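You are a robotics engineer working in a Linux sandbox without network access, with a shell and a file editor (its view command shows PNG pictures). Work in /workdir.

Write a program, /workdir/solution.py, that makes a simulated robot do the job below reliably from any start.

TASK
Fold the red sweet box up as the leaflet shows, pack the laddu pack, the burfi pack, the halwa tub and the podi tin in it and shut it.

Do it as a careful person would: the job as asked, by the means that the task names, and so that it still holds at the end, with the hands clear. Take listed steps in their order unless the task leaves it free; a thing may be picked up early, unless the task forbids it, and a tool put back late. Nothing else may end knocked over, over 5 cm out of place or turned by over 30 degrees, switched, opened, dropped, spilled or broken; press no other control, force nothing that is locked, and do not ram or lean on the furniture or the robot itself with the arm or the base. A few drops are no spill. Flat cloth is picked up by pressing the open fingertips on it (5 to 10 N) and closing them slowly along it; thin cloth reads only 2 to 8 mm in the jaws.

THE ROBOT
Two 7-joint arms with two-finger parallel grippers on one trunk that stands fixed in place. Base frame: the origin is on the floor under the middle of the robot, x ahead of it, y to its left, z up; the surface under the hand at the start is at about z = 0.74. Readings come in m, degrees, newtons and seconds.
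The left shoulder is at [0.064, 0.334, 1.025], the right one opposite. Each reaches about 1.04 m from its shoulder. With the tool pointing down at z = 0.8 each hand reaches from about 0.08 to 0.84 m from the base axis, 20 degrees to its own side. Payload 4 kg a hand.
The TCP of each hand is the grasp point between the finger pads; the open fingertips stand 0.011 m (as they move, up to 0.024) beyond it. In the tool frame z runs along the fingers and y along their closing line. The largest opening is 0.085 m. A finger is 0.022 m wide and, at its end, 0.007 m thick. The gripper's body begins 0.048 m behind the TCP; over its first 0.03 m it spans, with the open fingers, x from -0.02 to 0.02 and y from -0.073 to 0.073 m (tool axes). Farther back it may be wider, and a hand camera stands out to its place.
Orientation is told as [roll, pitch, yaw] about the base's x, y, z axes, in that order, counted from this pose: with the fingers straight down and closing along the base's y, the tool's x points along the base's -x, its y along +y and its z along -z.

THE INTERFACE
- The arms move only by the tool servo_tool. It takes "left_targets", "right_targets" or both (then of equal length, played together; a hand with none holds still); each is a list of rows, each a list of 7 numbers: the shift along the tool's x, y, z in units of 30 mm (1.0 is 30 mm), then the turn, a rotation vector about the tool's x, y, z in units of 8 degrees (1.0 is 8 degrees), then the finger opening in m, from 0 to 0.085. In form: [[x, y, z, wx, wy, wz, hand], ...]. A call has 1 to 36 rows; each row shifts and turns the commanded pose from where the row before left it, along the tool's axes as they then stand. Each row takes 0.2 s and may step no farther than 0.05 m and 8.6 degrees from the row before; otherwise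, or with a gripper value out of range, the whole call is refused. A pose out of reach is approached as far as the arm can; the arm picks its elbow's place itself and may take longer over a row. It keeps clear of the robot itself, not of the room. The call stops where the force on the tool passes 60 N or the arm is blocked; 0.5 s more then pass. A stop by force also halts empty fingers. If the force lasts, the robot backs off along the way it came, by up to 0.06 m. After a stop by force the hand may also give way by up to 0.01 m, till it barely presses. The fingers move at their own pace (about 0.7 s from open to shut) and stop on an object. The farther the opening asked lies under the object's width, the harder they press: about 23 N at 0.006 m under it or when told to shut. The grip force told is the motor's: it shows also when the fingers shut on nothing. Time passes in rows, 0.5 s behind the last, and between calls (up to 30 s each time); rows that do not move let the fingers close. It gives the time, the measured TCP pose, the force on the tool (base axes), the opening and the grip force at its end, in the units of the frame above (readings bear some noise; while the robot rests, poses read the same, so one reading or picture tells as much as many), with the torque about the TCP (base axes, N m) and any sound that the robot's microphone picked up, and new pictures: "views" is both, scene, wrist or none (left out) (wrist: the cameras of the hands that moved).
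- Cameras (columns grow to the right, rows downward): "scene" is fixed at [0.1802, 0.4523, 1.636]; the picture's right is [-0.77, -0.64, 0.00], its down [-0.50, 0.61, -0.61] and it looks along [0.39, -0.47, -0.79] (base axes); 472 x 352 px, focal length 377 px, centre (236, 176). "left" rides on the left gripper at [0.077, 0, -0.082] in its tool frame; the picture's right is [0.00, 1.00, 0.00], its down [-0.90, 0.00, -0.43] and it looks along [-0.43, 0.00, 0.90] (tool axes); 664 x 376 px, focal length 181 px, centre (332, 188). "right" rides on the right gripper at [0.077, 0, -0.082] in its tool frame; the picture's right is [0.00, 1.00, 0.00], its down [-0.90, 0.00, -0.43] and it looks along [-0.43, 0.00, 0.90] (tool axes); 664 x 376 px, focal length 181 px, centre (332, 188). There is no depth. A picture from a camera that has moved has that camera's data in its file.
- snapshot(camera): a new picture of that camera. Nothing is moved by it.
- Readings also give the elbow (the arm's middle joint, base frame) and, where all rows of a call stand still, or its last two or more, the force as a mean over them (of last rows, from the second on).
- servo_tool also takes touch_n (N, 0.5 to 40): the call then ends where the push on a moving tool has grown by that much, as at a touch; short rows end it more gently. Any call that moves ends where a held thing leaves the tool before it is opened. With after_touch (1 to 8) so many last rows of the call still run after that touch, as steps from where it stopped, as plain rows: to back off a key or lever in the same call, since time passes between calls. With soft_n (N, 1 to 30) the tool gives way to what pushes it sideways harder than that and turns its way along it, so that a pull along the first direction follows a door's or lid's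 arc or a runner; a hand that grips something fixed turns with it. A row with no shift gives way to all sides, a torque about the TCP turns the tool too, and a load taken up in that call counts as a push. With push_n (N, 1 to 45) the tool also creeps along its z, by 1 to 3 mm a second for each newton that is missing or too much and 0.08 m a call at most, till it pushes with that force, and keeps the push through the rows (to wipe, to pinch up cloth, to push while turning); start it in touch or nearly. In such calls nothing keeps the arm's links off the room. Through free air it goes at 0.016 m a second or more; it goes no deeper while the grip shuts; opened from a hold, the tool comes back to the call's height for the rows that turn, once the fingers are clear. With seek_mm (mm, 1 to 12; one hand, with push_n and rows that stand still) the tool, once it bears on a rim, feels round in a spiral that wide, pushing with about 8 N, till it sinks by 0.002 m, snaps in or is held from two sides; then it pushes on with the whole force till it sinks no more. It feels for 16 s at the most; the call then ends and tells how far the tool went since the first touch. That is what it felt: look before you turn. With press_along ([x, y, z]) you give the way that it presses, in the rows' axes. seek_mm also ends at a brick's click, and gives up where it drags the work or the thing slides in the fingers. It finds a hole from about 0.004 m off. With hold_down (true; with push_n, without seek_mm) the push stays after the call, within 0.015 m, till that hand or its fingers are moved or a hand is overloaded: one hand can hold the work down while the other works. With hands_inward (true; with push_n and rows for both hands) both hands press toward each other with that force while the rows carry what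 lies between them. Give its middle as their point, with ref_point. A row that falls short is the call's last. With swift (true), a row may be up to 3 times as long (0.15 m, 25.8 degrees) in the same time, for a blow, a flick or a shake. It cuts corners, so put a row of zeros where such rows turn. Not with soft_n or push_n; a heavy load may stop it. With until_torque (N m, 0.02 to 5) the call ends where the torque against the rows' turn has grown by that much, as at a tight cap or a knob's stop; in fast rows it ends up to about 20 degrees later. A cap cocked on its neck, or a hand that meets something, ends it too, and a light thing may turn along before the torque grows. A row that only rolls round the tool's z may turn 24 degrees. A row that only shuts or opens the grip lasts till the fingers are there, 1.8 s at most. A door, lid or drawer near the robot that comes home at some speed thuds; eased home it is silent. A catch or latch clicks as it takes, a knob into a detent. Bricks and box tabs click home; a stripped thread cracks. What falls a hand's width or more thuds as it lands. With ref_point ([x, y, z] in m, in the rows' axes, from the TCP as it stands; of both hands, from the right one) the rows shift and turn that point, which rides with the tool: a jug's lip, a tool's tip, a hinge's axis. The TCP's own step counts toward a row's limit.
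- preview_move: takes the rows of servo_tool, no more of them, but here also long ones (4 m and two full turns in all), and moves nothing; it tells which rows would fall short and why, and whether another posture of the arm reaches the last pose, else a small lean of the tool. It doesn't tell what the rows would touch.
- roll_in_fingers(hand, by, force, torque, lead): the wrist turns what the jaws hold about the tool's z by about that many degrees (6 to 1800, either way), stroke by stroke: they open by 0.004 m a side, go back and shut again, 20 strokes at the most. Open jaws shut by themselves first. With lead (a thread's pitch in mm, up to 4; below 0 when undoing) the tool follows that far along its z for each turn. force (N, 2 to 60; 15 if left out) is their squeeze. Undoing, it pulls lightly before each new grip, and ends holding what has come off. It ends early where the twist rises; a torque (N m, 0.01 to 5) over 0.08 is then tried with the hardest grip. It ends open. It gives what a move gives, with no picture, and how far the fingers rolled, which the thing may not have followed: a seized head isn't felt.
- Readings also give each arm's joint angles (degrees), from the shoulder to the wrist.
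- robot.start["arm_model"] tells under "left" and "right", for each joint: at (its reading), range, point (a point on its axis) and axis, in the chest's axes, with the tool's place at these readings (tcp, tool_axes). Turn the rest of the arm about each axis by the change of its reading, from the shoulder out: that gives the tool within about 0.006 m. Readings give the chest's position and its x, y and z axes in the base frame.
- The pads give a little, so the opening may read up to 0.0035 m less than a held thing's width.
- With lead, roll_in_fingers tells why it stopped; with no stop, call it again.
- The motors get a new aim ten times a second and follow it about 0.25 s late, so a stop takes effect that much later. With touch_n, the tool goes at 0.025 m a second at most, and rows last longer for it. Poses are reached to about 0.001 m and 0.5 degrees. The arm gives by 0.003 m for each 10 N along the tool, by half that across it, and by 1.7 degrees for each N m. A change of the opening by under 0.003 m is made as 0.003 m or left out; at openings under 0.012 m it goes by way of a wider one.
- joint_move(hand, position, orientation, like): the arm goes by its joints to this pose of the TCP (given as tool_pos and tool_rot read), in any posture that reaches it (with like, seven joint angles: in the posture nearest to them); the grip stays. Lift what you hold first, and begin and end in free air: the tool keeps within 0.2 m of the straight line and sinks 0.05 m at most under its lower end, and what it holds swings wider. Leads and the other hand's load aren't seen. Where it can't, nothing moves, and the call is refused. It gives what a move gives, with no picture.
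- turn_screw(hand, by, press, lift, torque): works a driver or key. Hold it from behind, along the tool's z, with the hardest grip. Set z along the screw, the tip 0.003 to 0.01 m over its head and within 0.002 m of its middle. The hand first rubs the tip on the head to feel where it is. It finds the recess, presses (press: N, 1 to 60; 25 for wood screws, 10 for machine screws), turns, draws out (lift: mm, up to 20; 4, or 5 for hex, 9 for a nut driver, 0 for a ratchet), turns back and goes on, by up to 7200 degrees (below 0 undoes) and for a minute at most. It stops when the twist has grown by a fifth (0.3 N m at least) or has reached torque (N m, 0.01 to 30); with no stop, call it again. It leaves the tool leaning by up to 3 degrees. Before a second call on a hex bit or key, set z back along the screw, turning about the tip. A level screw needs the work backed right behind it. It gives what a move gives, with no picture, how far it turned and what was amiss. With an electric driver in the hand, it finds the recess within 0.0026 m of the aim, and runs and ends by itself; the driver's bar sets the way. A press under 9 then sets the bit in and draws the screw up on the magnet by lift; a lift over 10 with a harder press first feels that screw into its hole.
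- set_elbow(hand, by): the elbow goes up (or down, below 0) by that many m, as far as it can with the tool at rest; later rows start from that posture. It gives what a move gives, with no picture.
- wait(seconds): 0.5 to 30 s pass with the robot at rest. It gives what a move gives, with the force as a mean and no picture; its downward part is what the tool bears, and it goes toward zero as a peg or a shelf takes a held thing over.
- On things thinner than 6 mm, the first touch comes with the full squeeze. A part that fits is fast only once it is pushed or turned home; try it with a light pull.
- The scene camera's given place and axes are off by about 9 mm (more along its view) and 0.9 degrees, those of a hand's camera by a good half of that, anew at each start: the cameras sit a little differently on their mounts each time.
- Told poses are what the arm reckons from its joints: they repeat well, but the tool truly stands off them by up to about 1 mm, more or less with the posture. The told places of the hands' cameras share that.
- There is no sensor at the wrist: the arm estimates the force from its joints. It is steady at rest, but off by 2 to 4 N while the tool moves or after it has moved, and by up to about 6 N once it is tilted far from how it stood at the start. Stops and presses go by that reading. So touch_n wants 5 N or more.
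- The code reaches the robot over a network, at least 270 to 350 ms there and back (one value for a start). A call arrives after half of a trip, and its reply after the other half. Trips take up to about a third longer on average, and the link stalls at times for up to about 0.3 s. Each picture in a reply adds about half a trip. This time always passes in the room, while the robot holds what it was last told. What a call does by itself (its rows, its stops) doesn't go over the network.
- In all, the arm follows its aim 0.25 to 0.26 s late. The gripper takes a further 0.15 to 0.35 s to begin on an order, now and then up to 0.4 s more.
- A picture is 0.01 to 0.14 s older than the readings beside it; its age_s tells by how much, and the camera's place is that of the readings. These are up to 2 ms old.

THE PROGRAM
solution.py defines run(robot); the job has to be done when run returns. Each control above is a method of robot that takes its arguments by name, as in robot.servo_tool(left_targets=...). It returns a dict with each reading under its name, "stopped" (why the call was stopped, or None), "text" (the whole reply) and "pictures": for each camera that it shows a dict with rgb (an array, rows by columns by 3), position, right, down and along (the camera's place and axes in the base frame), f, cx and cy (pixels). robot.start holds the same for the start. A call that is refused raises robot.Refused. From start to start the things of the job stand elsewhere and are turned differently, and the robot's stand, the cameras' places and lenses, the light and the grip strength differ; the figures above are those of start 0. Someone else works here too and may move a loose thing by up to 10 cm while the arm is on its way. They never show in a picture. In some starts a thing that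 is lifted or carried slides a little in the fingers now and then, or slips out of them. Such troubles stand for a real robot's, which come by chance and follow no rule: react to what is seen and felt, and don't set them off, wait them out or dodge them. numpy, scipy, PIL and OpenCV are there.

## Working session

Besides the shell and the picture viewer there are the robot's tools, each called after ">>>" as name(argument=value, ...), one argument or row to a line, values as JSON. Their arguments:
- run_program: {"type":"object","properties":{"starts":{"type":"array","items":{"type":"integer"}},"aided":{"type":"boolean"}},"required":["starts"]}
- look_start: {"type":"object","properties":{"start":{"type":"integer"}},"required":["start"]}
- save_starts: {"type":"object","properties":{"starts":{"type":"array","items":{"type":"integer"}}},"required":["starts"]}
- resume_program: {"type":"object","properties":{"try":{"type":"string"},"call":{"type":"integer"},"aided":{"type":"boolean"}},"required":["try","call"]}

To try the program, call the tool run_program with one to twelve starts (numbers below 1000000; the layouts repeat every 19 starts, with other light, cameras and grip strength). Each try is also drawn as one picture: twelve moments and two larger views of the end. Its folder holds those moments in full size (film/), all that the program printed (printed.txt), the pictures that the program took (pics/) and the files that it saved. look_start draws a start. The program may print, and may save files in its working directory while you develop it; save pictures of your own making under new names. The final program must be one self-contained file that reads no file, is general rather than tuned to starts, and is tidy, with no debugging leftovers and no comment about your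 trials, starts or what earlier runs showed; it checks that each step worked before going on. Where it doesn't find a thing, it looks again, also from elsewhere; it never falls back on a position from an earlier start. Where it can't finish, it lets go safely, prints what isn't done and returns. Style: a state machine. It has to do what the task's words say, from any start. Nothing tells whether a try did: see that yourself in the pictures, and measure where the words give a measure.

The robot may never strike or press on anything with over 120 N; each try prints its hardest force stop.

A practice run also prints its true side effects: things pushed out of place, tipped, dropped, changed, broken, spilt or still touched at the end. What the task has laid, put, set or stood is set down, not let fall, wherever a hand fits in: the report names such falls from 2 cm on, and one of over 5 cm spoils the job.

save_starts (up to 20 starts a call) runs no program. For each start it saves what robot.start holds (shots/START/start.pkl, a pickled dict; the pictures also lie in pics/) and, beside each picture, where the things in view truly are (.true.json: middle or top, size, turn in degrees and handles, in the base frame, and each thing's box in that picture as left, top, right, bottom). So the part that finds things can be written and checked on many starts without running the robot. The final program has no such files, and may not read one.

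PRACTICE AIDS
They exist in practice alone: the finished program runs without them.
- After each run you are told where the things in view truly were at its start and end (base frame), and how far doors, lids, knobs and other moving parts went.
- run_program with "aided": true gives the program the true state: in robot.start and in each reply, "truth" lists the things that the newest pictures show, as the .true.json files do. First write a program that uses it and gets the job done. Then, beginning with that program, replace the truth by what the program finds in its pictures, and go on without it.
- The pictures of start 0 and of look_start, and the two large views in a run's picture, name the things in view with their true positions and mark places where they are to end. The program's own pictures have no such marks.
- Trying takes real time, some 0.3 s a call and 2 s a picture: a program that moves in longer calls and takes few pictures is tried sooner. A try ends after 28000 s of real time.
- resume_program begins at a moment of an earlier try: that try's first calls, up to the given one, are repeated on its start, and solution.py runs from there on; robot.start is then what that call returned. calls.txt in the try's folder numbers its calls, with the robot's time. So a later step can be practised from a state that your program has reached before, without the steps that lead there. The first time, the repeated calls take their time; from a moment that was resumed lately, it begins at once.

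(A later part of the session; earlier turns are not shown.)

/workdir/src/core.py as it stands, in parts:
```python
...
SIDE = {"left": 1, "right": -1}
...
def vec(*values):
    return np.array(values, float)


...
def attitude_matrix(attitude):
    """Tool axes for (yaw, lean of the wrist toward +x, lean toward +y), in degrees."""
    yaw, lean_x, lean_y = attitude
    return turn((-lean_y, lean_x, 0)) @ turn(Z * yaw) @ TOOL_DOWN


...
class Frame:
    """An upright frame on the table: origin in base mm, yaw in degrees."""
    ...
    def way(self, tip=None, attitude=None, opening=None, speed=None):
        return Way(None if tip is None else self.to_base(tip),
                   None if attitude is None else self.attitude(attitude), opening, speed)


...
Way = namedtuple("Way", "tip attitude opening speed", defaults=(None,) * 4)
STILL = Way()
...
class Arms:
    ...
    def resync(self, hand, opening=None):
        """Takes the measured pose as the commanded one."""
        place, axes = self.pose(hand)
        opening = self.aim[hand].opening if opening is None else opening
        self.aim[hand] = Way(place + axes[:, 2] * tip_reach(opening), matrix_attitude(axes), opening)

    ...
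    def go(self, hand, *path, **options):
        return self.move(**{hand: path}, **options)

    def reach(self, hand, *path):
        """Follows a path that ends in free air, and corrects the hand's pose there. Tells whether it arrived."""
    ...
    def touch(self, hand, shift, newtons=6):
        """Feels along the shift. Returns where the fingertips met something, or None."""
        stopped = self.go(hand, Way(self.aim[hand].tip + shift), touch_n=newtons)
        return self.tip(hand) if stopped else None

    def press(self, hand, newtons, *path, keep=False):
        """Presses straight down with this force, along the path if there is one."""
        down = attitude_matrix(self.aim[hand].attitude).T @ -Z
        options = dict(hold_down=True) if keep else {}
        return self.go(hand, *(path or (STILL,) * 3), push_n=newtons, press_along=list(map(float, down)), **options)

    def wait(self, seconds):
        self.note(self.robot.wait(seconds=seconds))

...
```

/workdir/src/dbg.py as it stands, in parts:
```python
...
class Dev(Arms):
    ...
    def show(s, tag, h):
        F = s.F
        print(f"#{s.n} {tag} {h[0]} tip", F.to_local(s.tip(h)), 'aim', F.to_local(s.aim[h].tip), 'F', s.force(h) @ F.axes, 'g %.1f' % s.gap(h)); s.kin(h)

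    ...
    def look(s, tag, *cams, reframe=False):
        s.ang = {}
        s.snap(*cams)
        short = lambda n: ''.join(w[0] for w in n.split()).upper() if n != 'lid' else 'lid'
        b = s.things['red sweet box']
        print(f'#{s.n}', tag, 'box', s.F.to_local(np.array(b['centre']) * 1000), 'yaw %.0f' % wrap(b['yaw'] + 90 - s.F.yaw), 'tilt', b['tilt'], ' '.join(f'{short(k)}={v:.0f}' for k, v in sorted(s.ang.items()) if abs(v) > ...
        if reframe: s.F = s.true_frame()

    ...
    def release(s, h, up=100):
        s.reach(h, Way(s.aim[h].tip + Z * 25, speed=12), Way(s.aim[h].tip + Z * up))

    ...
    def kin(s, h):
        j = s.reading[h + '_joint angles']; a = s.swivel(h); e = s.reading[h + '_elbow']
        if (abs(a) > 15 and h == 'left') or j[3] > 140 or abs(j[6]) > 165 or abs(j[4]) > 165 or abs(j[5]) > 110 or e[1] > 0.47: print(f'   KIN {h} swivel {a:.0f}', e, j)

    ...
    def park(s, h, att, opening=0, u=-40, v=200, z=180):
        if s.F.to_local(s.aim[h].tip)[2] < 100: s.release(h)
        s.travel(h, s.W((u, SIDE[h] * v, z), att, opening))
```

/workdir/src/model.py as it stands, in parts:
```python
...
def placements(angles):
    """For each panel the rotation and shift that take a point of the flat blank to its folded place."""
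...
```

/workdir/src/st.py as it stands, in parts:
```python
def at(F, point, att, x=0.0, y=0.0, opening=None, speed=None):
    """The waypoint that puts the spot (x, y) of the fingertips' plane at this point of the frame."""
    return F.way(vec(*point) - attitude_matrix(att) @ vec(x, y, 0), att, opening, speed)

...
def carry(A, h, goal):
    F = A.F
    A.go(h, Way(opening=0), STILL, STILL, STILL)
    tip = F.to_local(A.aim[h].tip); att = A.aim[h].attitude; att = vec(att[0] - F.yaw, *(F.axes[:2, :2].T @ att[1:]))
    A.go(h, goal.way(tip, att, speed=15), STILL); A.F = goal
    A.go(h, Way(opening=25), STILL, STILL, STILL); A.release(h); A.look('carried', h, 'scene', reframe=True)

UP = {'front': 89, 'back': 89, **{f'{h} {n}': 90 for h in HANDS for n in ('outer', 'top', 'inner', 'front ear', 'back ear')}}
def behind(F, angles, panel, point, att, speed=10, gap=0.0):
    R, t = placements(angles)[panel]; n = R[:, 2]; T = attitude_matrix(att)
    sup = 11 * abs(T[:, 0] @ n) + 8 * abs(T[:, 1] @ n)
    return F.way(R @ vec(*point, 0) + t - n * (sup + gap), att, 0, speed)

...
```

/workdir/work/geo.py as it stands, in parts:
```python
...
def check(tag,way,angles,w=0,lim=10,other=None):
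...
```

>>> resume_program(
  try="041_start2",
  call=274,
  aided=true,
)

```text
start 2: the program ran to its end; ended at 644 s after 61 calls; force stops 0; side effects: none; picture: runs/042_start2/film.png
truly, at the start (base frame, m): red sweet box middle [0.377, 0.075, 0.741], turned -94.0 degrees; laddu pack middle [0.416, -0.222, 0.758], turned -52.0 degrees; red sweet box inside top [0.381, 0.075, 0.743], turned -94.0 degrees; burfi pack middle [0.397, -0.344, 0.758], turned -52.0 degrees; halwa tub middle [0.47, -0.29, 0.758], turned -52.0 degrees; podi tin middle [0.343, -0.275, 0.758], turned -52.0 degrees; red sweet box right outer wall middle [0.369, -0.051, 0.741], turned to -0.0 degrees (shut 90.0, open 0.0); red sweet box right wall top middle [0.367, -0.081, 0.741], turned to 0.0 degrees (shut 90.0, open 0.0); red sweet box right back ear middle [0.454, -0.051, 0.741], turned to 0.0 degrees (shut 90.0, open 0.0); red sweet box right front ear middle [0.284, -0.04, 0.741], turned to -0.0 degrees (shut 90.0, open 0.0); red sweet box back wall middle [0.463, 0.07, 0.741], turned to -0.0 degrees (shut 90.0, open 0.0); red sweet box right inner wall middle [0.365, -0.112, 0.741], turned to 0.0 degrees (shut 90.0, open 0.0); red sweet box front wall middle [0.291, 0.081, 0.741], turned to 0.0 degrees (shut 90.0, open 0.0); draining board middle [0.406, -0.283, 0.744], turned -52.0 degrees; red sweet box right lid wing middle [0.543, -0.043, 0.741], turned to 0.0 degrees (shut 90.0, open 0.0); red sweet box lid middle [0.548, 0.064, 0.741], turned to -0.0 degrees (shut 90.0, open 0.0)
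truly, at the end (base frame, m): red sweet box middle [0.508, 0.105, 0.741], turned -90.0 degrees; red sweet box inside top [0.512, 0.105, 0.743], turned -90.0 degrees; burfi pack middle [0.397, -0.344, 0.758], turned -52.0 degrees; halwa tub middle [0.47, -0.29, 0.758], turned -52.0 degrees; podi tin middle [0.343, -0.275, 0.758], turned -52.0 degrees; red sweet box lid middle [0.581, 0.105, 0.852], turned to -13.3 degrees (shut 90.0, open 0.0); red sweet box front wall middle [0.449, 0.105, 0.769], turned to 89.4 degrees (shut 90.0, open 0.0); red sweet box right wall top middle [0.508, 0.01, 0.796], turned to 93.1 degrees (shut 90.0, open 0.0); red sweet box right lid wing middle [0.562, 0.015, 0.858], turned to 80.6 degrees (shut 90.0, open 0.0); red sweet box left lid wing middle [0.562, 0.193, 0.858], turned to 86.7 degrees (shut 90.0, open 0.0); red sweet box back wall middle [0.567, 0.105, 0.769], turned to 89.6 degrees (shut 90.0, open 0.0); red sweet box left wall top middle [0.508, 0.2, 0.796], turned to 92.5 degrees (shut 90.0, open 0.0); red sweet box right inner wall middle [0.508, 0.014, 0.769], turned to 86.1 degrees (shut 90.0, open 0.0); red sweet box right outer wall middle [0.508, 0.006, 0.769], turned to 89.5 degrees (shut 90.0, open 0.0); red sweet box tuck flap middle [0.603, 0.105, 0.931], turned to -6.2 degrees (shut 90.0, open 0.0); red sweet box left inner wall middle [0.508, 0.196, 0.769], turned to 86.8 degrees (shut 90.0, open 0.0)
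truly, parts that move: red sweet box right outer wall turns from 90 (shut) to 0 (open) degrees: -0 at the start, -0 to 89.5 on the way, 89.5 at the end; red sweet box right wall top turns from 90 (shut) to 0 (open) degrees: 0 at the start, 0 to 93.2 on the way, 93.1 at the end; red sweet box right back ear turns from 90 (shut) to 0 (open) degrees: 0 at the start, 0 to 89.5 on the way, 89.5 at the end; red sweet box right front ear turns from 90 (shut) to 0 (open) degrees: -0 at the start, -0 to -0 on the way, -0 at the end; red sweet box back wall turns from 90 (shut) to 0 (open) degrees: -0 at the start, -0 to 90.2 on the way, 89.6 at the end; red sweet box right inner wall turns from 90 (shut) to 0 (open) degrees: 0 at the start, 0 to 86.1 on the way, 86.1 at the end; red sweet box front wall turns from 90 (shut) to 0 (open) degrees: 0 at the start, 0 to 89.4 on the way, 89.4 at the end; red sweet box right lid wing turns from 90 (shut) to 0 (open) degrees: 0 at the start, 0 to 142.5 on the way, 80.6 at the end
#6  box [0. 0. 1.] yaw 0 tilt 0 LLW=-1 lid=-13 TF=-6
#9 hold l tip [-2.4 -0.1  6.5] aim [-2.4 -0.1  6.5] F [-6.  -1.1 29.4] g 0.0
#11 wing 30 r tip [  57.7 -122.6  109. ] aim [  58.  -121.7  108.8] F [ 4.  -0.8 -1.5] g 0.0
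#13  box [1. 0. 1.] yaw 0 tilt 0 RLW=19
#14 wing 90 r tip [ 30.9 -97.9 112.3] aim [ 31.9 -96.  113.1] F [ 4.2 -2.8 -1.9] g 0.0
#16  box [1. 0. 1.] yaw 0 tilt 0 lid=-1 RLW=85
#17 wing 120 r tip [ 36.3 -79.3 116.3] aim [ 38.1 -78.  116. ] F [ 2.  -2.   0.6] g 0.0
#19  box [1. 0. 1.] yaw 0 tilt 0 lid=-6 RLW=120
#20 wing 146 r tip [ 53.5 -63.  115.1] aim [ 53.2 -61.9 114.7] F [ 0.9  0.2 -0.1] g 0.0
#22  box [1. 0. 1.] yaw 0 tilt 0 lid=-20 RLW=141
#27 free box [1. 0. 1.] yaw 0 tilt 0 lid=-13 RLW=82
#35  box [-1.  2.  1.] yaw 0 tilt 0 LLW=-1 lid=-13 RLW=82 TF=-6
#38 hold r tip [-1.5  0.8  6.4] aim [-1.5  0.8  6.4] F [-3.9 -4.4 28.8] g 0.0
#41 wing 30 l tip [ 58.6 122.4 108.8] aim [ 58.  121.7 108.8] F [ 4.9  1.6 -2.5] g 0.0
#43  box [0. 3. 1.] yaw 0 tilt 0 LLW=20 lid=-2
#44 wing 90 l tip [ 32.4  98.  113. ] aim [ 31.9  96.  113.1] F [2.2 4.3 0.7] g 0.0
#46  box [0. 3. 1.] yaw 0 tilt 0 LLW=90 lid=-3
#47 wing 120 l tip [ 38.4  79.5 116.4] aim [ 38.1  78.  116. ] F [ 0.8  4.2 -0.5] g 0.0
#49  box [0. 3. 1.] yaw 0 tilt 0 LLW=126 lid=-9
#50 wing 146 l tip [ 54.8  62.6 114.4] aim [ 53.2  61.9 114.7] F [0.7 2.4 1.2] g 0.0
#52  box [0. 3. 1.] yaw 0 tilt 0 LLW=147 lid=-20
#58 free box [0. 3. 1.] yaw 0 tilt 0 LLW=87 lid=-14
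#61 end box [-4.  0.  1.] yaw 0 tilt 0 LLW=87 lid=-13 RLW=81
```

```bash
cd /workdir/src
cat >> st.py <<'E'

def tuck_grip(F, lid, a, v=-30, r=22, g=None, speed=10):
    R, t = placements({**UP, 'lid': lid, 'tuck': a})['tuck']
    return F.way(R @ vec(228 + r, v, 1.4) + t, (90, 1 - lid - a, 0), g, speed)

def tuck_push(F, lid, a, g, lean, v=-30, r=38, speed=8):
    R, t = placements({**UP, 'lid': lid, 'tuck': a})['tuck']; att = (90, lean, 0); y = attitude_matrix(att)[:, 1]
    return at(F, R @ vec(228 + r, v, 0) + t, att, 0, g / 2 + (7 if y @ R[:, 2] > 0 else 0), g, speed)

def tuck(A, pinch=True):
    F = A.F; h = 'right'
    A.park('right', (90, 0, -10), u=20, v=190, z=220)
    A.park('left', (270, 0, 20), u=-30, v=40, z=130)
    A.hold('left', (-18, 35), (270, 0, 20), 30, ease=6)
    A.look('', h, 'scene'); l0, a0 = A.known['lid'], A.known['tuck flap']
    A.reach(h, tuck_grip(F, l0, a0, v=-120, r=80, g=40, speed=None), tuck_grip(F, l0, a0, r=70, speed=None), tuck_grip(F, l0, a0))
    A.go(h, Way(opening=0), STILL, STILL, STILL); A.show('grip', h); A.look('', 'left', h)
    for seq in (((-22, 15), (-30, 40), (-37, 65)), ((-42, 90), (-45, 115))):
        A.go(h, *[tuck_grip(F, *la) for la in seq], STILL); A.show(f'turn {seq[-1]}', h); A.look('', 'left', h, 'scene')
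    A.wait(5)
    A.go(h, tuck_grip(F, -36, 90), tuck_grip(F, -27, 68), Way(opening=40), STILL, STILL, STILL)
    A.reach(h, tuck_grip(F, -27, 68, r=75), A.W((70, -30, 250), (90, 15, 0), 60)); A.look('free', 'left', h, 'scene')
    l = A.known['lid']
    A.reach(h, tuck_push(F, l, 50, 60, 15, speed=20))
    for seq in ((60, 75, 90), (105, 120, 135)):
        A.go(h, *[tuck_push(F, l, a, 60, 15) for a in seq], STILL); A.show(f'push {seq[-1]}', h); A.look('', 'left', h, 'scene')
    if pinch:
        A.go(h, tuck_push(F, l + 3, 142, 42, 15, speed=3), tuck_push(F, -18, 152, 24, 16, speed=3), STILL); A.show('pinch', h); A.look('', 'left', h, 'scene')
        A.go(h, tuck_push(F, -16, 168, 12, 16, speed=3), tuck_push(F, -15, 178, 0, 16, speed=3), STILL, STILL); A.show('pinch', h); A.look('', 'left', h, 'scene')
    A.wait(6)
    A.go(h, tuck_push(F, -20, 150, 40, 15, speed=3), *[tuck_push(F, -22, a, 60, 15) for a in (135, 120, 105, 90, 70)])
    A.reach(h, A.W((90, -30, 250)), A.W((20, -190, 220), (90, 0, -10))); A.look('free', 'left', h, 'scene')
E
cat > ../work/g4.py <<'E'
exec(open('/workdir/work/geo.py').read())
s=open('/workdir/src/st.py').read(); exec(s)
F0=Frame(0,0,0,0); B=((510,105,0),(450,60,0),(450,150,0))
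S={**UP,'left wing':87,'right wing':87}
hold=Way(vec(-18,35,5),(270,0,20),0); check('hold',hold,{**S,'lid':-13}); kin('','left',hold,B)
for l,a in ((-13,-6),(-30,40),(-42,90),(-45,115)):
    W=tuck_grip(F0,l,a,g=3); check(f'{l} {a}',W,{**S,'lid':l,'tuck':a},lim=8,other=hold); kin('','right',W,B)
for l,a,g in ((-27,70,60),(-27,105,60),(-27,135,60),(-18,152,24),(-15,178,4)):
    W=tuck_push(F0,l,a,g,15); check(f'{l} {a}',W,{**S,'lid':l,'tuck':a},lim=8,other=hold); kin('','right',W,B)
E
python3 ../work/g4.py | sed 's/np.float64//g'
cat > t16.py <<'E'

def run(robot):
    A = Dev(robot); A.only = ('lid', 'flap')
    A.resync('right', 0.0); A.resync('left', 0.0)
    tuck(A); A.release('left'); A.look('end', 'scene')
E
cat core.py model.py dbg.py st.py t16.py > ../solution.py; tail -n 1 ../runs/042_start2/calls.txt
```

```text
hold [-18.  35.   5.] (270, 0, 20) pad+/base 0 pad+/table 1 knuckle+/LW 8 pad-/base 0 pad-/table 1 knuckle-/front 0 body/LW 8
   kin  left j4 108 j5 -40 j6 32 j7 -65 ey 283 | j4 117 j5 -51 j6 25 j7 -61 ey 249 | j4 121 j5 -48 j6 27 j7 -50 ey 311
-13 -6 [ 95.1 -30.  187.7] ((90.0), (20.0), (0.0)) pad+/tuck 0 pad-/tuck 0 | hands 103
   kin  right j4 0 j5 -12 j6 117 j7 -126 ey -124 BAD | j4 11 j5 -11 j6 118 j7 -125 ey -131 BAD | j4 0 j5 -14 j6 118 j7 -133 ey -92 BAD
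-30 40 [115.2 -30.  175.8] ((90.0), (-9.0), (0.0)) pad+/tuck 0 pad-/tuck 0 | hands 100
   kin  right j4 41 j5 6 j6 78 j7 -129 ey -121 | j4 66 j5 6 j6 66 j7 -131 ey -159 | j4 47 j5 7 j6 76 j7 -136 ey -102
-42 90 [121.6 -30.  154.8] ((90.0), (-47.0), (0.0)) pad+/tuck 0 pad-/tuck 0 | hands 50
   kin  right j4 89 j5 71 j6 37 j7 164 ey -109 | j4 104 j5 80 j6 36 j7 149 ey -133 | j4 88 j5 67 j6 43 j7 161 ey -84
-45 115 [121.4 -30.  143.5] ((90.0), (-69.0), (0.0)) pad+/tuck 0 pad-/tuck 0 | hands 11
   kin  right j4 99 j5 110 j6 56 j7 118 ey -51 | j4 114 j5 112 j6 61 j7 108 ey -56 | j4 97 j5 100 j6 60 j7 121 ey -24
-27 70 [124.8 -30.  176.6] ((90.0), (15.0), (0.0)) pad+/tuck 0 | hands 104
   kin  right j4 0 j5 -9 j6 112 j7 -125 ey -122 BAD | j4 13 j5 -8 j6 112 j7 -123 ey -132 | j4 0 j5 -10 j6 114 j7 -130 ey -91 BAD
-27 105 [105.7 -30.  159.2] ((90.0), (15.0), (0.0)) pad+/tuck 0 | hands 84
   kin  right j4 0 j5 -9 j6 113 j7 -125 ey -116 BAD | j4 31 j5 -8 j6 101 j7 -122 ey -138 | j4 0 j5 -10 j6 114 j7 -131 ey -84 BAD
-27 135 [105.7 -30.  139.5] ((90.0), (15.0), (0.0)) pad+/tuck 0 | hands 79
   kin  right j4 0 j5 -9 j6 112 j7 -125 ey -115 BAD | j4 33 j5 -8 j6 98 j7 -122 ey -137 | j4 0 j5 -10 j6 113 j7 -131 ey -82 BAD
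-18 152 [ 79.9 -30.  136.2] ((90.0), (15.0), (0.0)) pad+/tuck 0 pad-/lid 1 pad-/tuck 2 knuckle-/lid 7 knuckle-/tuck 7 | hands 70
   kin  right j4 0 j5 -9 j6 114 j7 -126 ey -108 BAD | j4 43 j5 -8 j6 93 j7 -122 ey -141 | j4 0 j5 -10 j6 115 j7 -132 ey -75 BAD
-15 178 [ 80.2 -30.  129.8] ((90.0), (15.0), (0.0)) pad+/lid 1 pad+/tuck 0 knuckle+/lid 3 knuckle+/tuck 3 pad-/lid 0 pad-/tuck 0 knuckle-/lid 0 knuckle-/tuck 0 | hands 74
   kin  right j4 0 j5 -9 j6 113 j7 -126 ey -108 BAD | j4 44 j5 -8 j6 92 j7 -122 ey -140 | j4 1 j5 -10 j6 114 j7 -132 ey -75 BAD
335 643.3 s snapshot
```

```bash
cd /workdir/src; python3 - <<'E'
s=open('st.py').read()
s=s[:s.index('def tuck_grip')]+'''def tuck_grip(F, lid, a, v=-50, r=22, g=None, speed=10):
    R, t = placements({**UP, 'lid': lid, 'tuck': a})['tuck']
    return F.way(R @ vec(228 + r, v, 1.4) + t, (270, min(5, 1 - lid - a), 0), g, speed)

def tuck_push(F, lid, a, g, lean=5, v=-40, r=38, speed=8):
    R, t = placements({**UP, 'lid': lid, 'tuck': a})['tuck']; att = (270, lean, 0); y = -attitude_matrix(att)[:, 1]
    return at(F, R @ vec(228 + r, v, 0) + t, att, 0, -g / 2 - (7 if y @ R[:, 2] > 0 else 0), g, speed)

def tuck(A, pinch=True):
    F = A.F; h = 'right'
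    A.park('right', (270, 0, 0), u=20, v=230, z=240)
    A.park('left', (270, -5, 27), u=-30, v=40, z=130)
    A.hold('left', (-8, 35), (270, -5, 27), 30, ease=6)
    A.look('', h, 'scene'); l0, a0 = A.known['lid'], A.known['tuck flap']
    A.reach(h, tuck_grip(F, l0, a0, v=-120, r=75, g=50, speed=None), tuck_grip(F, l0, a0, r=70, speed=None), tuck_grip(F, l0, a0))
    A.go(h, Way(opening=0), STILL, STILL, STILL); A.show('grip', h); A.look('', 'left', h)
    for seq in (((-22, 15), (-30, 40), (-37, 65)), ((-42, 90), (-45, 115))):
        A.go(h, *[tuck_grip(F, *la) for la in seq], STILL); A.show(f'turn {seq[-1]}', h); A.look('', 'left', h, 'scene')
    A.wait(5)
    A.go(h, tuck_grip(F, -36, 90), tuck_grip(F, -27, 68), Way(opening=40), STILL, STILL, STILL)
    A.reach(h, tuck_grip(F, -27, 68, r=75), A.W((70, -40, 240), (270, 0, 0), 60)); A.look('free', 'left', h, 'scene')
    l = A.known['lid']
    A.reach(h, tuck_push(F, l, 50, 60, speed=20))
    for seq in (((l, 60), (l, 75), (l + 2, 90)), ((l + 4, 105), (-18, 120), (-15, 135))):
        A.go(h, *[tuck_push(F, *la, 60) for la in seq], STILL); A.show(f'push {seq[-1]}', h); A.look('', 'left', h, 'scene')
    if pinch:
        A.go(h, tuck_push(F, -13, 142, 42, speed=3), tuck_push(F, -9, 152, 24, speed=3), STILL); A.show('pinch', h); A.look('', 'left', h, 'scene')
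        A.go(h, tuck_push(F, -6, 168, 12, speed=3), tuck_push(F, -4, 178, 0, speed=3), STILL, STILL); A.show('pinch', h); A.look('', 'left', h, 'scene')
    A.wait(6)
    A.go(h, tuck_push(F, -12, 150, 40, speed=3), *[tuck_push(F, -20, a, 60) for a in (135, 120, 105, 90, 70)])
    A.reach(h, A.W((90, -40, 240)), A.W((20, -230, 240), (270, 0, 0))); A.look('free', 'left', h, 'scene')

def shove(A, h, goal):
    s = SIDE[h]; att = (180, -20, 0)
    A.park(h, att, u=-30, v=95, z=140)
    A.reach(h, A.W((-15, s * 95, 80), att, 40), A.W((-15, s * 95, 32)))
    carry(A, h, goal)
'''
open('st.py','w').write(s)
E
cat > ../work/g4.py <<'E'
exec(open('/workdir/work/geo.py').read())
s=open('/workdir/src/st.py').read(); exec(s)
F0=Frame(0,0,0,0); B=((440,60,0),(440,140,0))
S={**UP,'left wing':87,'right wing':87}
hold=Way(vec(-8,35,7),(270,-5,27),0); check('hold',hold,{**S,'lid':-13}); kin('','left',hold,B)
for l,a in ((-13,-6),(-30,40),(-45,115)):
    W=tuck_grip(F0,l,a,g=3); check(f'{l} {a}',W,{**S,'lid':l,'tuck':a},lim=8,other=hold); kin('','right',W,B)
for l,a,g in ((-27,50,60),(-15,135,60),(-4,178,4)):
    W=tuck_push(F0,l,a,g); check(f'{l} {a}',W,{**S,'lid':l,'tuck':a},lim=8,other=hold); kin('','right',W,B)
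W=Way(vec(-15,-95,32),(180,-20,0),40); check('carry',W,{**S,'lid':-13})
E
python3 ../work/g4.py | sed 's/np.float64//g'
cat > t16.py <<'E'

def run(robot):
    A = Dev(robot); A.only = ('lid', 'flap')
    A.resync('right', 0.0); A.resync('left', 0.0)
    A.reach('right', A.W((-60, -60, 160)))
    shove(A, 'right', Frame(440, 100, 740, 0))
    tuck(A); A.release('left'); A.look('end', 'scene')
E
cat core.py model.py dbg.py st.py t16.py > ../solution.py
```

```text
hold [-8. 35.  7.] (270, -5, 27) pad+/base 0 pad+/table 2 knuckle+/LT 8 knuckle+/LI 7 knuckle+/LW 0 pad-/base 0 pad-/table 1 knuckle-/front 0 knuckle-/LT 8 knuckle-/LI 7 body/LW 7
   kin  left j4 125 j5 -83 j6 25 j7 -24 ey 268 | j4 126 j5 -74 j6 28 j7 -19 ey 330
-13 -6 [ 95.1 -50.  187.7] ((270.0), (5.0), (0.0)) pad+/tuck 0 pad-/tuck 0 | hands 118
   kin  right j4 56 j5 -3 j6 83 j7 57 ey -165 | j4 37 j5 -3 j6 92 j7 50 ey -114
-30 40 [115.2 -50.  175.8] ((270.0), (-9.0), (0.0)) pad+/tuck 0 pad-/tuck 0 | hands 108
   kin  right j4 71 j5 6 j6 63 j7 50 ey -172 | j4 57 j5 7 j6 71 j7 45 ey -123
-45 115 [121.4 -50.  143.5] ((270.0), (-69.0), (0.0)) pad+/tuck 0 pad-/tuck 0 | hands 7
   kin  right j4 118 j5 114 j6 63 j7 -76 ey -60 | j4 104 j5 103 j6 61 j7 -64 ey -33
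-27 50 [137.4 -40.  189.6] ((270.0), (5.0), (0.0)) pad-/tuck 0 | hands 131
   kin  right j4 41 j5 -3 j6 90 j7 58 ey -152 | j4 9 j5 -3 j6 107 j7 51 ey -92 BAD
-15 135 [ 87.4 -40.  146.2] ((270.0), (5.0), (0.0)) pad-/tuck 0 | hands 81
   kin  right j4 61 j5 -3 j6 76 j7 56 ey -155 | j4 44 j5 -3 j6 85 j7 50 ey -106
-4 178 [ 65.9 -40.  132.2] ((270.0), (5.0), (0.0)) pad+/lid 0 pad+/tuck 0 knuckle+/lid 1 knuckle+/tuck 1 pad-/lid 1 pad-/tuck 0 knuckle-/lid 2 knuckle-/tuck 2 | hands 71
   kin  right j4 67 j5 -3 j6 72 j7 55 ey -156 | j4 51 j5 -3 j6 80 j7 49 ey -107
carry [-15. -95.  32.] (180, -20, 0) cam/RW 0
```

```bash
cd /workdir/src; python3 - <<'E'
s=open('st.py').read()
s=s.replace("""    A.park('left', (270, -5, 27), u=-30, v=40, z=130)
    A.hold('left', (-8, 35), (270, -5, 27), 30, ease=6)
""","""    A.park('left', (270, 0, 20), u=-35, v=110, z=130)
    A.reach('left', A.W((-30, 97, 72))); A.touch('left', -Z * 16); A.press('left', 25, keep=True); A.show('hold', 'left')
""")
s=s.replace("v=-50, r=22","v=-35, r=22").replace("v=-40, r=38","v=-35, r=38")
s=s.replace("""att = (180, -20, 0)
    A.park(h, att, u=-30, v=95, z=140)
    A.reach(h, A.W((-15, s * 95, 80), att, 40), A.W((-15, s * 95, 32)))""","""att = (360, -5, 0)
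    A.park(h, att, u=-50, v=110, z=140)
    A.reach(h, A.W((-32, s * 95, 80), att, 40), A.W((-32, s * 95, 32)))""")
s=s.replace("tuck_push(F, l, 50, 60, speed=20)","tuck_push(F, l, 55, 60, lean=0, speed=20)")
open('st.py','w').write(s)
E
cat core.py model.py dbg.py st.py t16.py > ../solution.py
```

```text
(no output)
```

>>> resume_program(
  try="042_start2",
  call=335,
  aided=true,
)

```text
start 2: the program ran to its end; ended at 757 s after 68 calls; force stops 0; side effects: none; picture: runs/043_start2/film.png
truly, at the start (base frame, m): red sweet box middle [0.377, 0.075, 0.741], turned -94.0 degrees; laddu pack middle [0.416, -0.222, 0.758], turned -52.0 degrees; red sweet box inside top [0.381, 0.075, 0.743], turned -94.0 degrees; burfi pack middle [0.397, -0.344, 0.758], turned -52.0 degrees; halwa tub middle [0.47, -0.29, 0.758], turned -52.0 degrees; podi tin middle [0.343, -0.275, 0.758], turned -52.0 degrees; red sweet box right outer wall middle [0.369, -0.051, 0.741], turned to -0.0 degrees (shut 90.0, open 0.0); red sweet box right wall top middle [0.367, -0.081, 0.741], turned to 0.0 degrees (shut 90.0, open 0.0); red sweet box right back ear middle [0.454, -0.051, 0.741], turned to 0.0 degrees (shut 90.0, open 0.0); red sweet box right front ear middle [0.284, -0.04, 0.741], turned to -0.0 degrees (shut 90.0, open 0.0); red sweet box back wall middle [0.463, 0.07, 0.741], turned to -0.0 degrees (shut 90.0, open 0.0); red sweet box right inner wall middle [0.365, -0.112, 0.741], turned to 0.0 degrees (shut 90.0, open 0.0); red sweet box front wall middle [0.291, 0.081, 0.741], turned to 0.0 degrees (shut 90.0, open 0.0); draining board middle [0.406, -0.283, 0.744], turned -52.0 degrees; red sweet box right lid wing middle [0.543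, -0.043, 0.741], turned to 0.0 degrees (shut 90.0, open 0.0); red sweet box lid middle [0.548, 0.064, 0.741], turned to -0.0 degrees (shut 90.0, open 0.0)
truly, at the end (base frame, m): red sweet box middle [0.442, 0.099, 0.741], turned -91.0 degrees; laddu pack middle [0.416, -0.222, 0.758], turned -52.0 degrees; red sweet box inside top [0.446, 0.099, 0.743], turned -91.0 degrees; burfi pack middle [0.397, -0.344, 0.758], turned -52.0 degrees; halwa tub middle [0.47, -0.29, 0.758], turned -52.0 degrees; podi tin middle [0.343, -0.275, 0.758], turned -52.0 degrees; red sweet box left lid wing middle [0.497, 0.187, 0.859], turned to 86.6 degrees (shut 90.0, open 0.0); red sweet box left wall top middle [0.443, 0.194, 0.796], turned to 92.4 degrees (shut 90.0, open 0.0); red sweet box tuck flap middle [0.505, 0.098, 0.908], turned to 103.5 degrees (shut 90.0, open 0.0); red sweet box left outer wall middle [0.443, 0.198, 0.769], turned to 89.5 degrees (shut 90.0, open 0.0); red sweet box lid middle [0.515, 0.098, 0.852], turned to -13.5 degrees (shut 90.0, open 0.0); red sweet box front wall middle [0.382, 0.1, 0.769], turned to 89.5 degrees (shut 90.0, open 0.0); red sweet box right lid wing middle [0.495, 0.008, 0.858], turned to 80.6 degrees (shut 90.0, open 0.0); red sweet box back wall middle [0.501, 0.098, 0.769], turned to 89.5 degrees (shut 90.0, open 0.0); red sweet box right wall top middle [0.44, 0.004, 0.796], turned to 91.6 degrees (shut 90.0, open 0.0); red sweet box right inner wall middle [0.44, 0.008, 0.769], turned to 87.6 degrees (shut 90.0, open 0.0)
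truly, parts that move: red sweet box right outer wall turns from 90 (shut) to 0 (open) degrees: -0 at the start, -0 to 89.6 on the way, 89.5 at the end; red sweet box right wall top turns from 90 (shut) to 0 (open) degrees: 0 at the start, 0 to 93.2 on the way, 91.6 at the end; red sweet box right back ear turns from 90 (shut) to 0 (open) degrees: 0 at the start, 0 to 89.5 on the way, 89.5 at the end; red sweet box right front ear turns from 90 (shut) to 0 (open) degrees: -0 at the start, -0 to -0 on the way, -0 at the end; red sweet box back wall turns from 90 (shut) to 0 (open) degrees: -0 at the start, -0 to 90.2 on the way, 89.5 at the end; red sweet box right inner wall turns from 90 (shut) to 0 (open) degrees: 0 at the start, 0 to 87.6 on the way, 87.6 at the end; red sweet box front wall turns from 90 (shut) to 0 (open) degrees: 0 at the start, 0 to 89.5 on the way, 89.5 at the end; red sweet box right lid wing turns from 90 (shut) to 0 (open) degrees: 0 at the start, 0 to 142.5 on the way, 80.6 at the end
#13 carried box [1. 0. 1.] yaw -1 tilt 0 LLW=87 lid=-13 RLW=81 TF=-6
#20 hold l tip [-30.1  96.4  57.1] aim [-30.1  96.4  57.1] F [-3.6  3.9 25.3] g 0.0
#22  box [0. 0. 1.] yaw 0 tilt 0 LLW=87 lid=-13 RLW=81 TF=-6
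#25 grip r tip [ 95.  -34.9 187.3] aim [ 95.6 -35.  187.5] F [-0.4  0.1 -0.8] g 3.2
#27  box [0. 0. 2.] yaw 0 tilt 0 LLW=87 lid=-15 RLW=81 TF=10
#28 turn (-37, 65) r tip [120.  -34.7 168.2] aim [120.2 -35.  165.8] F [2.7 1.  4.4] g 3.2
#31  box [1. 0. 1.] yaw 0 tilt 0 LLW=87 lid=-34 RLW=81 TF=62
#32 turn (-45, 115) r tip [121.4 -34.2 145.7] aim [121.4 -35.  143.5] F [3.3 0.8 6.5] g 2.9
#35  box [1. 0. 1.] yaw 0 tilt 0 LLW=87 lid=-43 RLW=81 TF=114
#41 free box [ 0. -1.  1.] yaw 0 tilt 0 LLW=87 lid=-13 RLW=81 TF=57
#43 push (-11.4, 90) r tip [ 84.4 -35.3 175.3] aim [ 84.5 -35.  174. ] F [ 0.7 -0.1  0.3] g 60.5
#46  box [ 0. -1.  1.] yaw 0 tilt 0 LLW=87 lid=-6 RLW=81 TF=80
#47 push (-15, 135) r tip [ 87.2 -34.8 149. ] aim [ 87.4 -35.  146.2] F [ 0.8 -2.6  4.6] g 60.8
#50  box [ 0. -1.  1.] yaw 0 tilt 0 LLW=87 lid=-12 RLW=81 TF=136
#51 pinch r tip [ 67.2 -35.2 139.4] aim [ 67.2 -35.  138.5] F [1.8 0.  1.3] g 24.5
#54  box [ 0. -1.  1.] yaw 0 tilt 0 LLW=87 lid=-11 RLW=81 TF=149
#55 pinch r tip [ 64.  -35.1 133.5] aim [ 63.9 -35.  132.4] F [2.4 0.8 2.5] g 7.9
#58  box [ 0. -1.  1.] yaw 0 tilt 0 LLW=87 lid=-5 RLW=81 TF=172
#65 free box [ 1. -1.  1.] yaw 0 tilt 0 LLW=87 lid=-14 RLW=81 TF=104
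#68 end box [ 1. -1.  1.] yaw 0 tilt 0 LLW=87 lid=-14 RLW=81 TF=104
```

```bash
cd /workdir/src
cat >> st.py <<'E'

def lid_way(F, lid, r=100, v=-15, speed=10):
    return behind(F, {**UP, 'lid': lid}, 'lid', (114 + r, v), (90, np.interp(lid, (-13, 30), (5, 0)), -15), speed)

def shut(A):
    F = A.F; h = 'right'
    A.park('left', (270, -20, 20), u=-110, v=60, z=120)
    A.reach('left', A.W((-85, 40, 60)), A.W((-72, 40, 30))); A.show('stop', 'left')
    A.park(h, (90, 5, -15), u=110, v=170, z=190)
    A.reach(h, lid_way(F, -28, v=-130, speed=None), lid_way(F, -28, speed=None))
    for seq in ((-13, 0, 15), (22, 30), (38, 46), (54, 62), (68, 74), (80, 85)):
        A.go(h, *[lid_way(F, l) for l in seq], STILL); A.show(f'lid {seq[-1]}', h); A.look('', 'left', 'scene')
    for n in (6, 15):
        A.press(h, n, *[STILL] * 8); A.show(f'press {n}', h); A.look('', 'left', 'scene')
    A.wait(5)
    A.release(h); A.look('free', 'left', 'scene'); A.wait(10); A.look('later', 'left', 'scene')
    A.reach('left', A.W((-100, 60, 120)))
E
cat > t17.py <<'E'

def run(robot):
    A = Dev(robot); A.only = ('lid', 'flap', 'front wall')
    A.resync('right', 0.0); A.resync('left', 0.0)
    shut(A)
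E
cat core.py model.py dbg.py st.py t17.py > ../solution.py; tail -n 1 ../runs/043_start2/calls.txt
```

```text
403 756.9 s snapshot
```

>>> resume_program(
  try="043_start2",
  call=403,
  aided=true,
)

```text
start 2: the program crashed; ended at 758 s after 1 calls; force stops 0; side effects: none; picture: runs/044_start2/film.png
truly, at the start (base frame, m): red sweet box middle [0.377, 0.075, 0.741], turned -94.0 degrees; laddu pack middle [0.416, -0.222, 0.758], turned -52.0 degrees; red sweet box inside top [0.381, 0.075, 0.743], turned -94.0 degrees; burfi pack middle [0.397, -0.344, 0.758], turned -52.0 degrees; halwa tub middle [0.47, -0.29, 0.758], turned -52.0 degrees; podi tin middle [0.343, -0.275, 0.758], turned -52.0 degrees; red sweet box right outer wall middle [0.369, -0.051, 0.741], turned to -0.0 degrees (shut 90.0, open 0.0); red sweet box right wall top middle [0.367, -0.081, 0.741], turned to 0.0 degrees (shut 90.0, open 0.0); red sweet box right back ear middle [0.454, -0.051, 0.741], turned to 0.0 degrees (shut 90.0, open 0.0); red sweet box right front ear middle [0.284, -0.04, 0.741], turned to -0.0 degrees (shut 90.0, open 0.0); red sweet box back wall middle [0.463, 0.07, 0.741], turned to -0.0 degrees (shut 90.0, open 0.0); red sweet box right inner wall middle [0.365, -0.112, 0.741], turned to 0.0 degrees (shut 90.0, open 0.0); red sweet box front wall middle [0.291, 0.081, 0.741], turned to 0.0 degrees (shut 90.0, open 0.0); draining board middle [0.406, -0.283, 0.744], turned -52.0 degrees; red sweet box right lid wing middle [0.543, -0.043, 0.741], turned to 0.0 degrees (shut 90.0, open 0.0); red sweet box lid middle [0.548, 0.064, 0.741], turned to -0.0 degrees (shut 90.0, open 0.0)
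truly, at the end (base frame, m): red sweet box middle [0.442, 0.099, 0.741], turned -91.0 degrees; laddu pack middle [0.416, -0.222, 0.758], turned -52.0 degrees; red sweet box inside top [0.446, 0.099, 0.743], turned -91.0 degrees; burfi pack middle [0.397, -0.344, 0.758], turned -52.0 degrees; halwa tub middle [0.47, -0.29, 0.758], turned -52.0 degrees; podi tin middle [0.343, -0.275, 0.758], turned -52.0 degrees; red sweet box left lid wing middle [0.497, 0.187, 0.859], turned to 86.6 degrees (shut 90.0, open 0.0); red sweet box left wall top middle [0.443, 0.194, 0.796], turned to 92.4 degrees (shut 90.0, open 0.0); red sweet box tuck flap middle [0.505, 0.098, 0.908], turned to 103.5 degrees (shut 90.0, open 0.0); red sweet box left outer wall middle [0.443, 0.198, 0.769], turned to 89.5 degrees (shut 90.0, open 0.0); red sweet box lid middle [0.515, 0.098, 0.852], turned to -13.5 degrees (shut 90.0, open 0.0); red sweet box front wall middle [0.382, 0.1, 0.769], turned to 89.5 degrees (shut 90.0, open 0.0); red sweet box right lid wing middle [0.495, 0.008, 0.858], turned to 80.6 degrees (shut 90.0, open 0.0); red sweet box back wall middle [0.501, 0.098, 0.769], turned to 89.5 degrees (shut 90.0, open 0.0); red sweet box right wall top middle [0.44, 0.004, 0.796], turned to 91.6 degrees (shut 90.0, open 0.0); red sweet box right inner wall middle [0.44, 0.008, 0.769], turned to 87.6 degrees (shut 90.0, open 0.0)
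truly, parts that move: red sweet box right outer wall turns from 90 (shut) to 0 (open) degrees: -0 at the start, -0 to 89.6 on the way, 89.5 at the end; red sweet box right wall top turns from 90 (shut) to 0 (open) degrees: 0 at the start, 0 to 93.1 on the way, 91.6 at the end; red sweet box right back ear turns from 90 (shut) to 0 (open) degrees: 0 at the start, 0 to 0 on the way, 0 at the end; red sweet box right front ear turns from 90 (shut) to 0 (open) degrees: -0 at the start, -0 to -0 on the way, -0 at the end; red sweet box back wall turns from 90 (shut) to 0 (open) degrees: -0 at the start, -0 to 90.1 on the way, 89.5 at the end; red sweet box right inner wall turns from 90 (shut) to 0 (open) degrees: 0 at the start, 0 to 87.6 on the way, 87.6 at the end; red sweet box front wall turns from 90 (shut) to 0 (open) degrees: 0 at the start, 0 to 89.5 on the way, 89.5 at the end; red sweet box right lid wing turns from 90 (shut) to 0 (open) degrees: 0 at the start, 0 to 80.6 on the way, 80.6 at the end
Traceback (most recent call last):
  File "solution.py", line 620, in run
    shut(A)
    ~~~~^^^
  File "solution.py", line 605, in shut
    A.park('left', (270, -20, 20), u=-110, v=60, z=120)
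    ~~~~~~^^^^^^^^^^^^^^^^^^^^^^^^^^^^^^^^^^^^^^^^^^^^^
  File "solution.py", line 396, in park
    s.travel(h, s.W((u, SIDE[h] * v, z), att, opening))
    ~~~~~~~~^^^^^^^^^^^^^^^^^^^^^^^^^^^^^^^^^^^^^^^^^^^
  File "solution.py", line 240, in travel
    self.note(self.robot.joint_move(hand=hand, position=(place / 1000).tolist(), orientation=angles.tolist(),
              ~~~~~~~~~~~~~~~~~~~~~^^^^^^^^^^^^^^^^^^^^^^^^^^^^^^^^^^^^^^^^^^^^^^^^^^^^^^^^^^^^^^^^^^^^^^^^^^
Refused: it found no way there; nothing moved
```

```bash
cd /workdir/src; python3 - <<'E'
s=open('st.py').read()
s=s[:s.index('def lid_way')]+'''def lid_way(F, lid, r=100, v=15, speed=10):
    return behind(F, {**UP, 'lid': lid}, 'lid', (114 + r, v), (270, np.interp(lid, (-13, 30), (5, 8)), 15), speed)

def shut(A):
    F = A.F; h = 'left'
    A.park('right', (90, -15, -20), u=-110, v=60, z=120)
    A.reach('right', A.W((-85, -30, 60)), A.W((-78, -30, 30))); A.touch('right', F.axes @ X * 8, 3); A.show('stop', 'right')
    A.park(h, (270, 5, 15), u=110, v=170, z=190)
    A.reach(h, lid_way(F, -28, v=130, speed=None), lid_way(F, -28, speed=None))
    for seq in ((-13, 0, 15), (22, 30), (38, 46), (54, 62), (68, 74), (80, 85)):
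        A.go(h, *[lid_way(F, l) for l in seq], STILL); A.show(f'lid {seq[-1]}', h); A.look('', 'right', 'scene')
    for n in (6, 15):
        A.press(h, n, *[STILL] * 8); A.show(f'press {n}', h); A.look('', 'right', 'scene')
    A.wait(5)
    A.release(h); A.look('free', 'right', 'scene'); A.wait(10); A.look('later', 'right', 'scene')
    A.reach('right', A.W((-100, -60, 120)))
'''
s=s.replace("A.touch('right', F.axes @ X * 8, 3); ","A.reach('right', A.W((-70, -30, 30))); ")
open('st.py','w').write(s)
E
cat core.py model.py dbg.py st.py t17.py > ../solution.py
```

```text
(no output)
```

>>> resume_program(
  try="043_start2",
  call=403,
  aided=true,
)

```text
start 2: the program ran to its end; ended at 828 s after 41 calls; force stops 2, the hardest at 71 N; side effects: none; picture: runs/045_start2/film.png
truly, at the start (base frame, m): red sweet box middle [0.377, 0.075, 0.741], turned -94.0 degrees; laddu pack middle [0.416, -0.222, 0.758], turned -52.0 degrees; red sweet box inside top [0.381, 0.075, 0.743], turned -94.0 degrees; burfi pack middle [0.397, -0.344, 0.758], turned -52.0 degrees; halwa tub middle [0.47, -0.29, 0.758], turned -52.0 degrees; podi tin middle [0.343, -0.275, 0.758], turned -52.0 degrees; red sweet box right outer wall middle [0.369, -0.051, 0.741], turned to -0.0 degrees (shut 90.0, open 0.0); red sweet box right wall top middle [0.367, -0.081, 0.741], turned to 0.0 degrees (shut 90.0, open 0.0); red sweet box right back ear middle [0.454, -0.051, 0.741], turned to 0.0 degrees (shut 90.0, open 0.0); red sweet box right front ear middle [0.284, -0.04, 0.741], turned to -0.0 degrees (shut 90.0, open 0.0); red sweet box back wall middle [0.463, 0.07, 0.741], turned to -0.0 degrees (shut 90.0, open 0.0); red sweet box right inner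 wall middle [0.365, -0.112, 0.741], turned to 0.0 degrees (shut 90.0, open 0.0); red sweet box front wall middle [0.291, 0.081, 0.741], turned to 0.0 degrees (shut 90.0, open 0.0); draining board middle [0.406, -0.283, 0.744], turned -52.0 degrees; red sweet box right lid wing middle [0.543, -0.043, 0.741], turned to 0.0 degrees (shut 90.0, open 0.0); red sweet box lid middle [0.548, 0.064, 0.741], turned to -0.0 degrees (shut 90.0, open 0.0)
truly, at the end (base frame, m): red sweet box middle [0.424, 0.109, 0.742], turned -63.0 degrees; laddu pack middle [0.416, -0.222, 0.758], turned -52.0 degrees; red sweet box inside top [0.428, 0.111, 0.743], turned -63.0 degrees; burfi pack middle [0.397, -0.344, 0.758], turned -52.0 degrees; halwa tub middle [0.47, -0.29, 0.758], turned -52.0 degrees; red sweet box tuck flap middle [0.444, 0.12, 0.907], turned to 91.9 degrees (shut 90.0, open 0.0); red sweet box lid middle [0.471, 0.133, 0.854], turned to 4.4 degrees (shut 90.0, open 0.0); red sweet box front wall middle [0.372, 0.083, 0.769], turned to 91.2 degrees (shut 90.0, open 0.0); red sweet box left lid wing middle [0.413, 0.203, 0.853], turned to 86.6 degrees (shut 90.0, open 0.0); red sweet box right front ear middle [0.438, 0.01, 0.767], turned to 89.5 degrees (shut 90.0, open 0.0); red sweet box right wall top middle [0.467, 0.025, 0.796], turned to 95.0 degrees (shut 90.0, open 0.0); red sweet box right lid wing middle [0.497, 0.04, 0.853], turned to 65.7 degrees (shut 90.0, open 0.0); red sweet box right inner wall middle [0.466, 0.027, 0.769], turned to 85.4 degrees (shut 90.0, open 0.0); red sweet box right outer wall middle [0.469, 0.022, 0.769], turned to 89.6 degrees (shut 90.0, open 0.0); red sweet box left wall top middle [0.381, 0.194, 0.796], turned to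 92.4 degrees (shut 90.0, open 0.0); red sweet box left inner wall middle [0.383, 0.191, 0.769], turned to 86.9 degrees (shut 90.0, open 0.0)
truly, parts that move: red sweet box right outer wall turns from 90 (shut) to 0 (open) degrees: -0 at the start, -0 to 89.6 on the way, 89.6 at the end; red sweet box right wall top turns from 90 (shut) to 0 (open) degrees: 0 at the start, 0 to 96 on the way, 95 at the end; red sweet box right back ear turns from 90 (shut) to 0 (open) degrees: 0 at the start, 0 to 0 on the way, 0 at the end; red sweet box right front ear turns from 90 (shut) to 0 (open) degrees: -0 at the start, -0 to 89.5 on the way, 89.5 at the end; red sweet box back wall turns from 90 (shut) to 0 (open) degrees: -0 at the start, -0 to 91.4 on the way, 91.2 at the end; red sweet box right inner wall turns from 90 (shut) to 0 (open) degrees: 0 at the start, 0 to 87.6 on the way, 85.4 at the end; red sweet box front wall turns from 90 (shut) to 0 (open) degrees: 0 at the start, 0 to 91.4 on the way, 91.2 at the end; red sweet box right lid wing turns from 90 (shut) to 0 (open) degrees: 0 at the start, 0 to 80.6 on the way, 65.7 at the end
#4 stop r tip [-70.3 -30.9  30.3] aim [-70. -30.  30.] F [ 0.3 -1.2  0.2] g 0.0
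#8 lid 15 l tip [ 45.   15.6 156.8] aim [ 45.2  15.  155.8] F [0.1 1.3 0.9] g 0.0
#10  box [1. 2. 5.] yaw 3 tilt 3 FW=90 LLW=87 lid=8 RLW=81 TF=103
#11 lid 30 l tip [ 20.1  15.5 148.7] aim [ 19.7  15.  148.4] F [0.5 2.  2. ] g 0.0
#13  box [-0.1  3.   6. ] yaw 5 tilt 4 FW=90 LLW=87 lid=21 RLW=81 TF=103
#14 lid 46 l tip [ -1.5  17.9 135.7] aim [ -4.8  15.  133. ] F [4.3 6.1 4.5] g 0.0
#16  box [-13.1   7.8   2. ] yaw 21 tilt 1 FW=91 LLW=87 lid=30 RLW=80 TF=94
#17 lid 62 l tip [ -5.7  18.  132.8] aim [-24.2  15.  110.9] F [19.3  8.3 36.2] g 0.0
#19  box [-17.1   7.7   2. ] yaw 23 tilt 0 FW=91 LLW=87 lid=31 RLW=80 TF=92
   !20 stopped in row 5 (left hand): the force on the tool passed its limit at 67 N (the readings are from after the stop); the commanded pose is now the measured one
#20 lid 74 l tip [ -3.7  19.2 130. ] aim [ -3.7  19.2 130. ] F [1.1 3.2 3.6] g 0.0
#22  box [-18.1   7.7   2. ] yaw 24 tilt 1 FW=91 LLW=87 lid=30 RLW=79 TF=92
   !23 stopped in row 8 (left hand): the force on the tool passed its limit at 71 N (the readings are from after the stop); the commanded pose is now the measured one
#23 lid 85 l tip [ -3.   21.5 120.8] aim [ -3.   21.5 120.8] F [2.2 2.3 3.7] g 0.0
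#25  box [-22.1   6.6   2. ] yaw 27 tilt 0 FW=91 LLW=87 lid=30 RLW=78 TF=92
#26 press 6 l tip [ -1.9  21.9 120.3] aim [ -1.9  21.9 120.3] F [2.2 3.8 6. ] g 0.0
#28  box [-22.1   6.6   2. ] yaw 27 tilt 0 FW=91 LLW=87 lid=30 RLW=77 TF=92
#29 press 15 l tip [  1.1  22.1 115.3] aim [  1.1  22.1 115.3] F [ 5.5  4.2 13.1] g 0.0
#31  box [-22.1   6.6   2. ] yaw 27 tilt 0 FW=91 LLW=87 lid=30 RLW=74 TF=92
#36 free box [-18.2   9.7   2. ] yaw 28 tilt 0 FW=91 lid=4 TF=92
#39 later box [-18.2   9.7   2. ] yaw 28 tilt 0 FW=91 lid=4 TF=92
```

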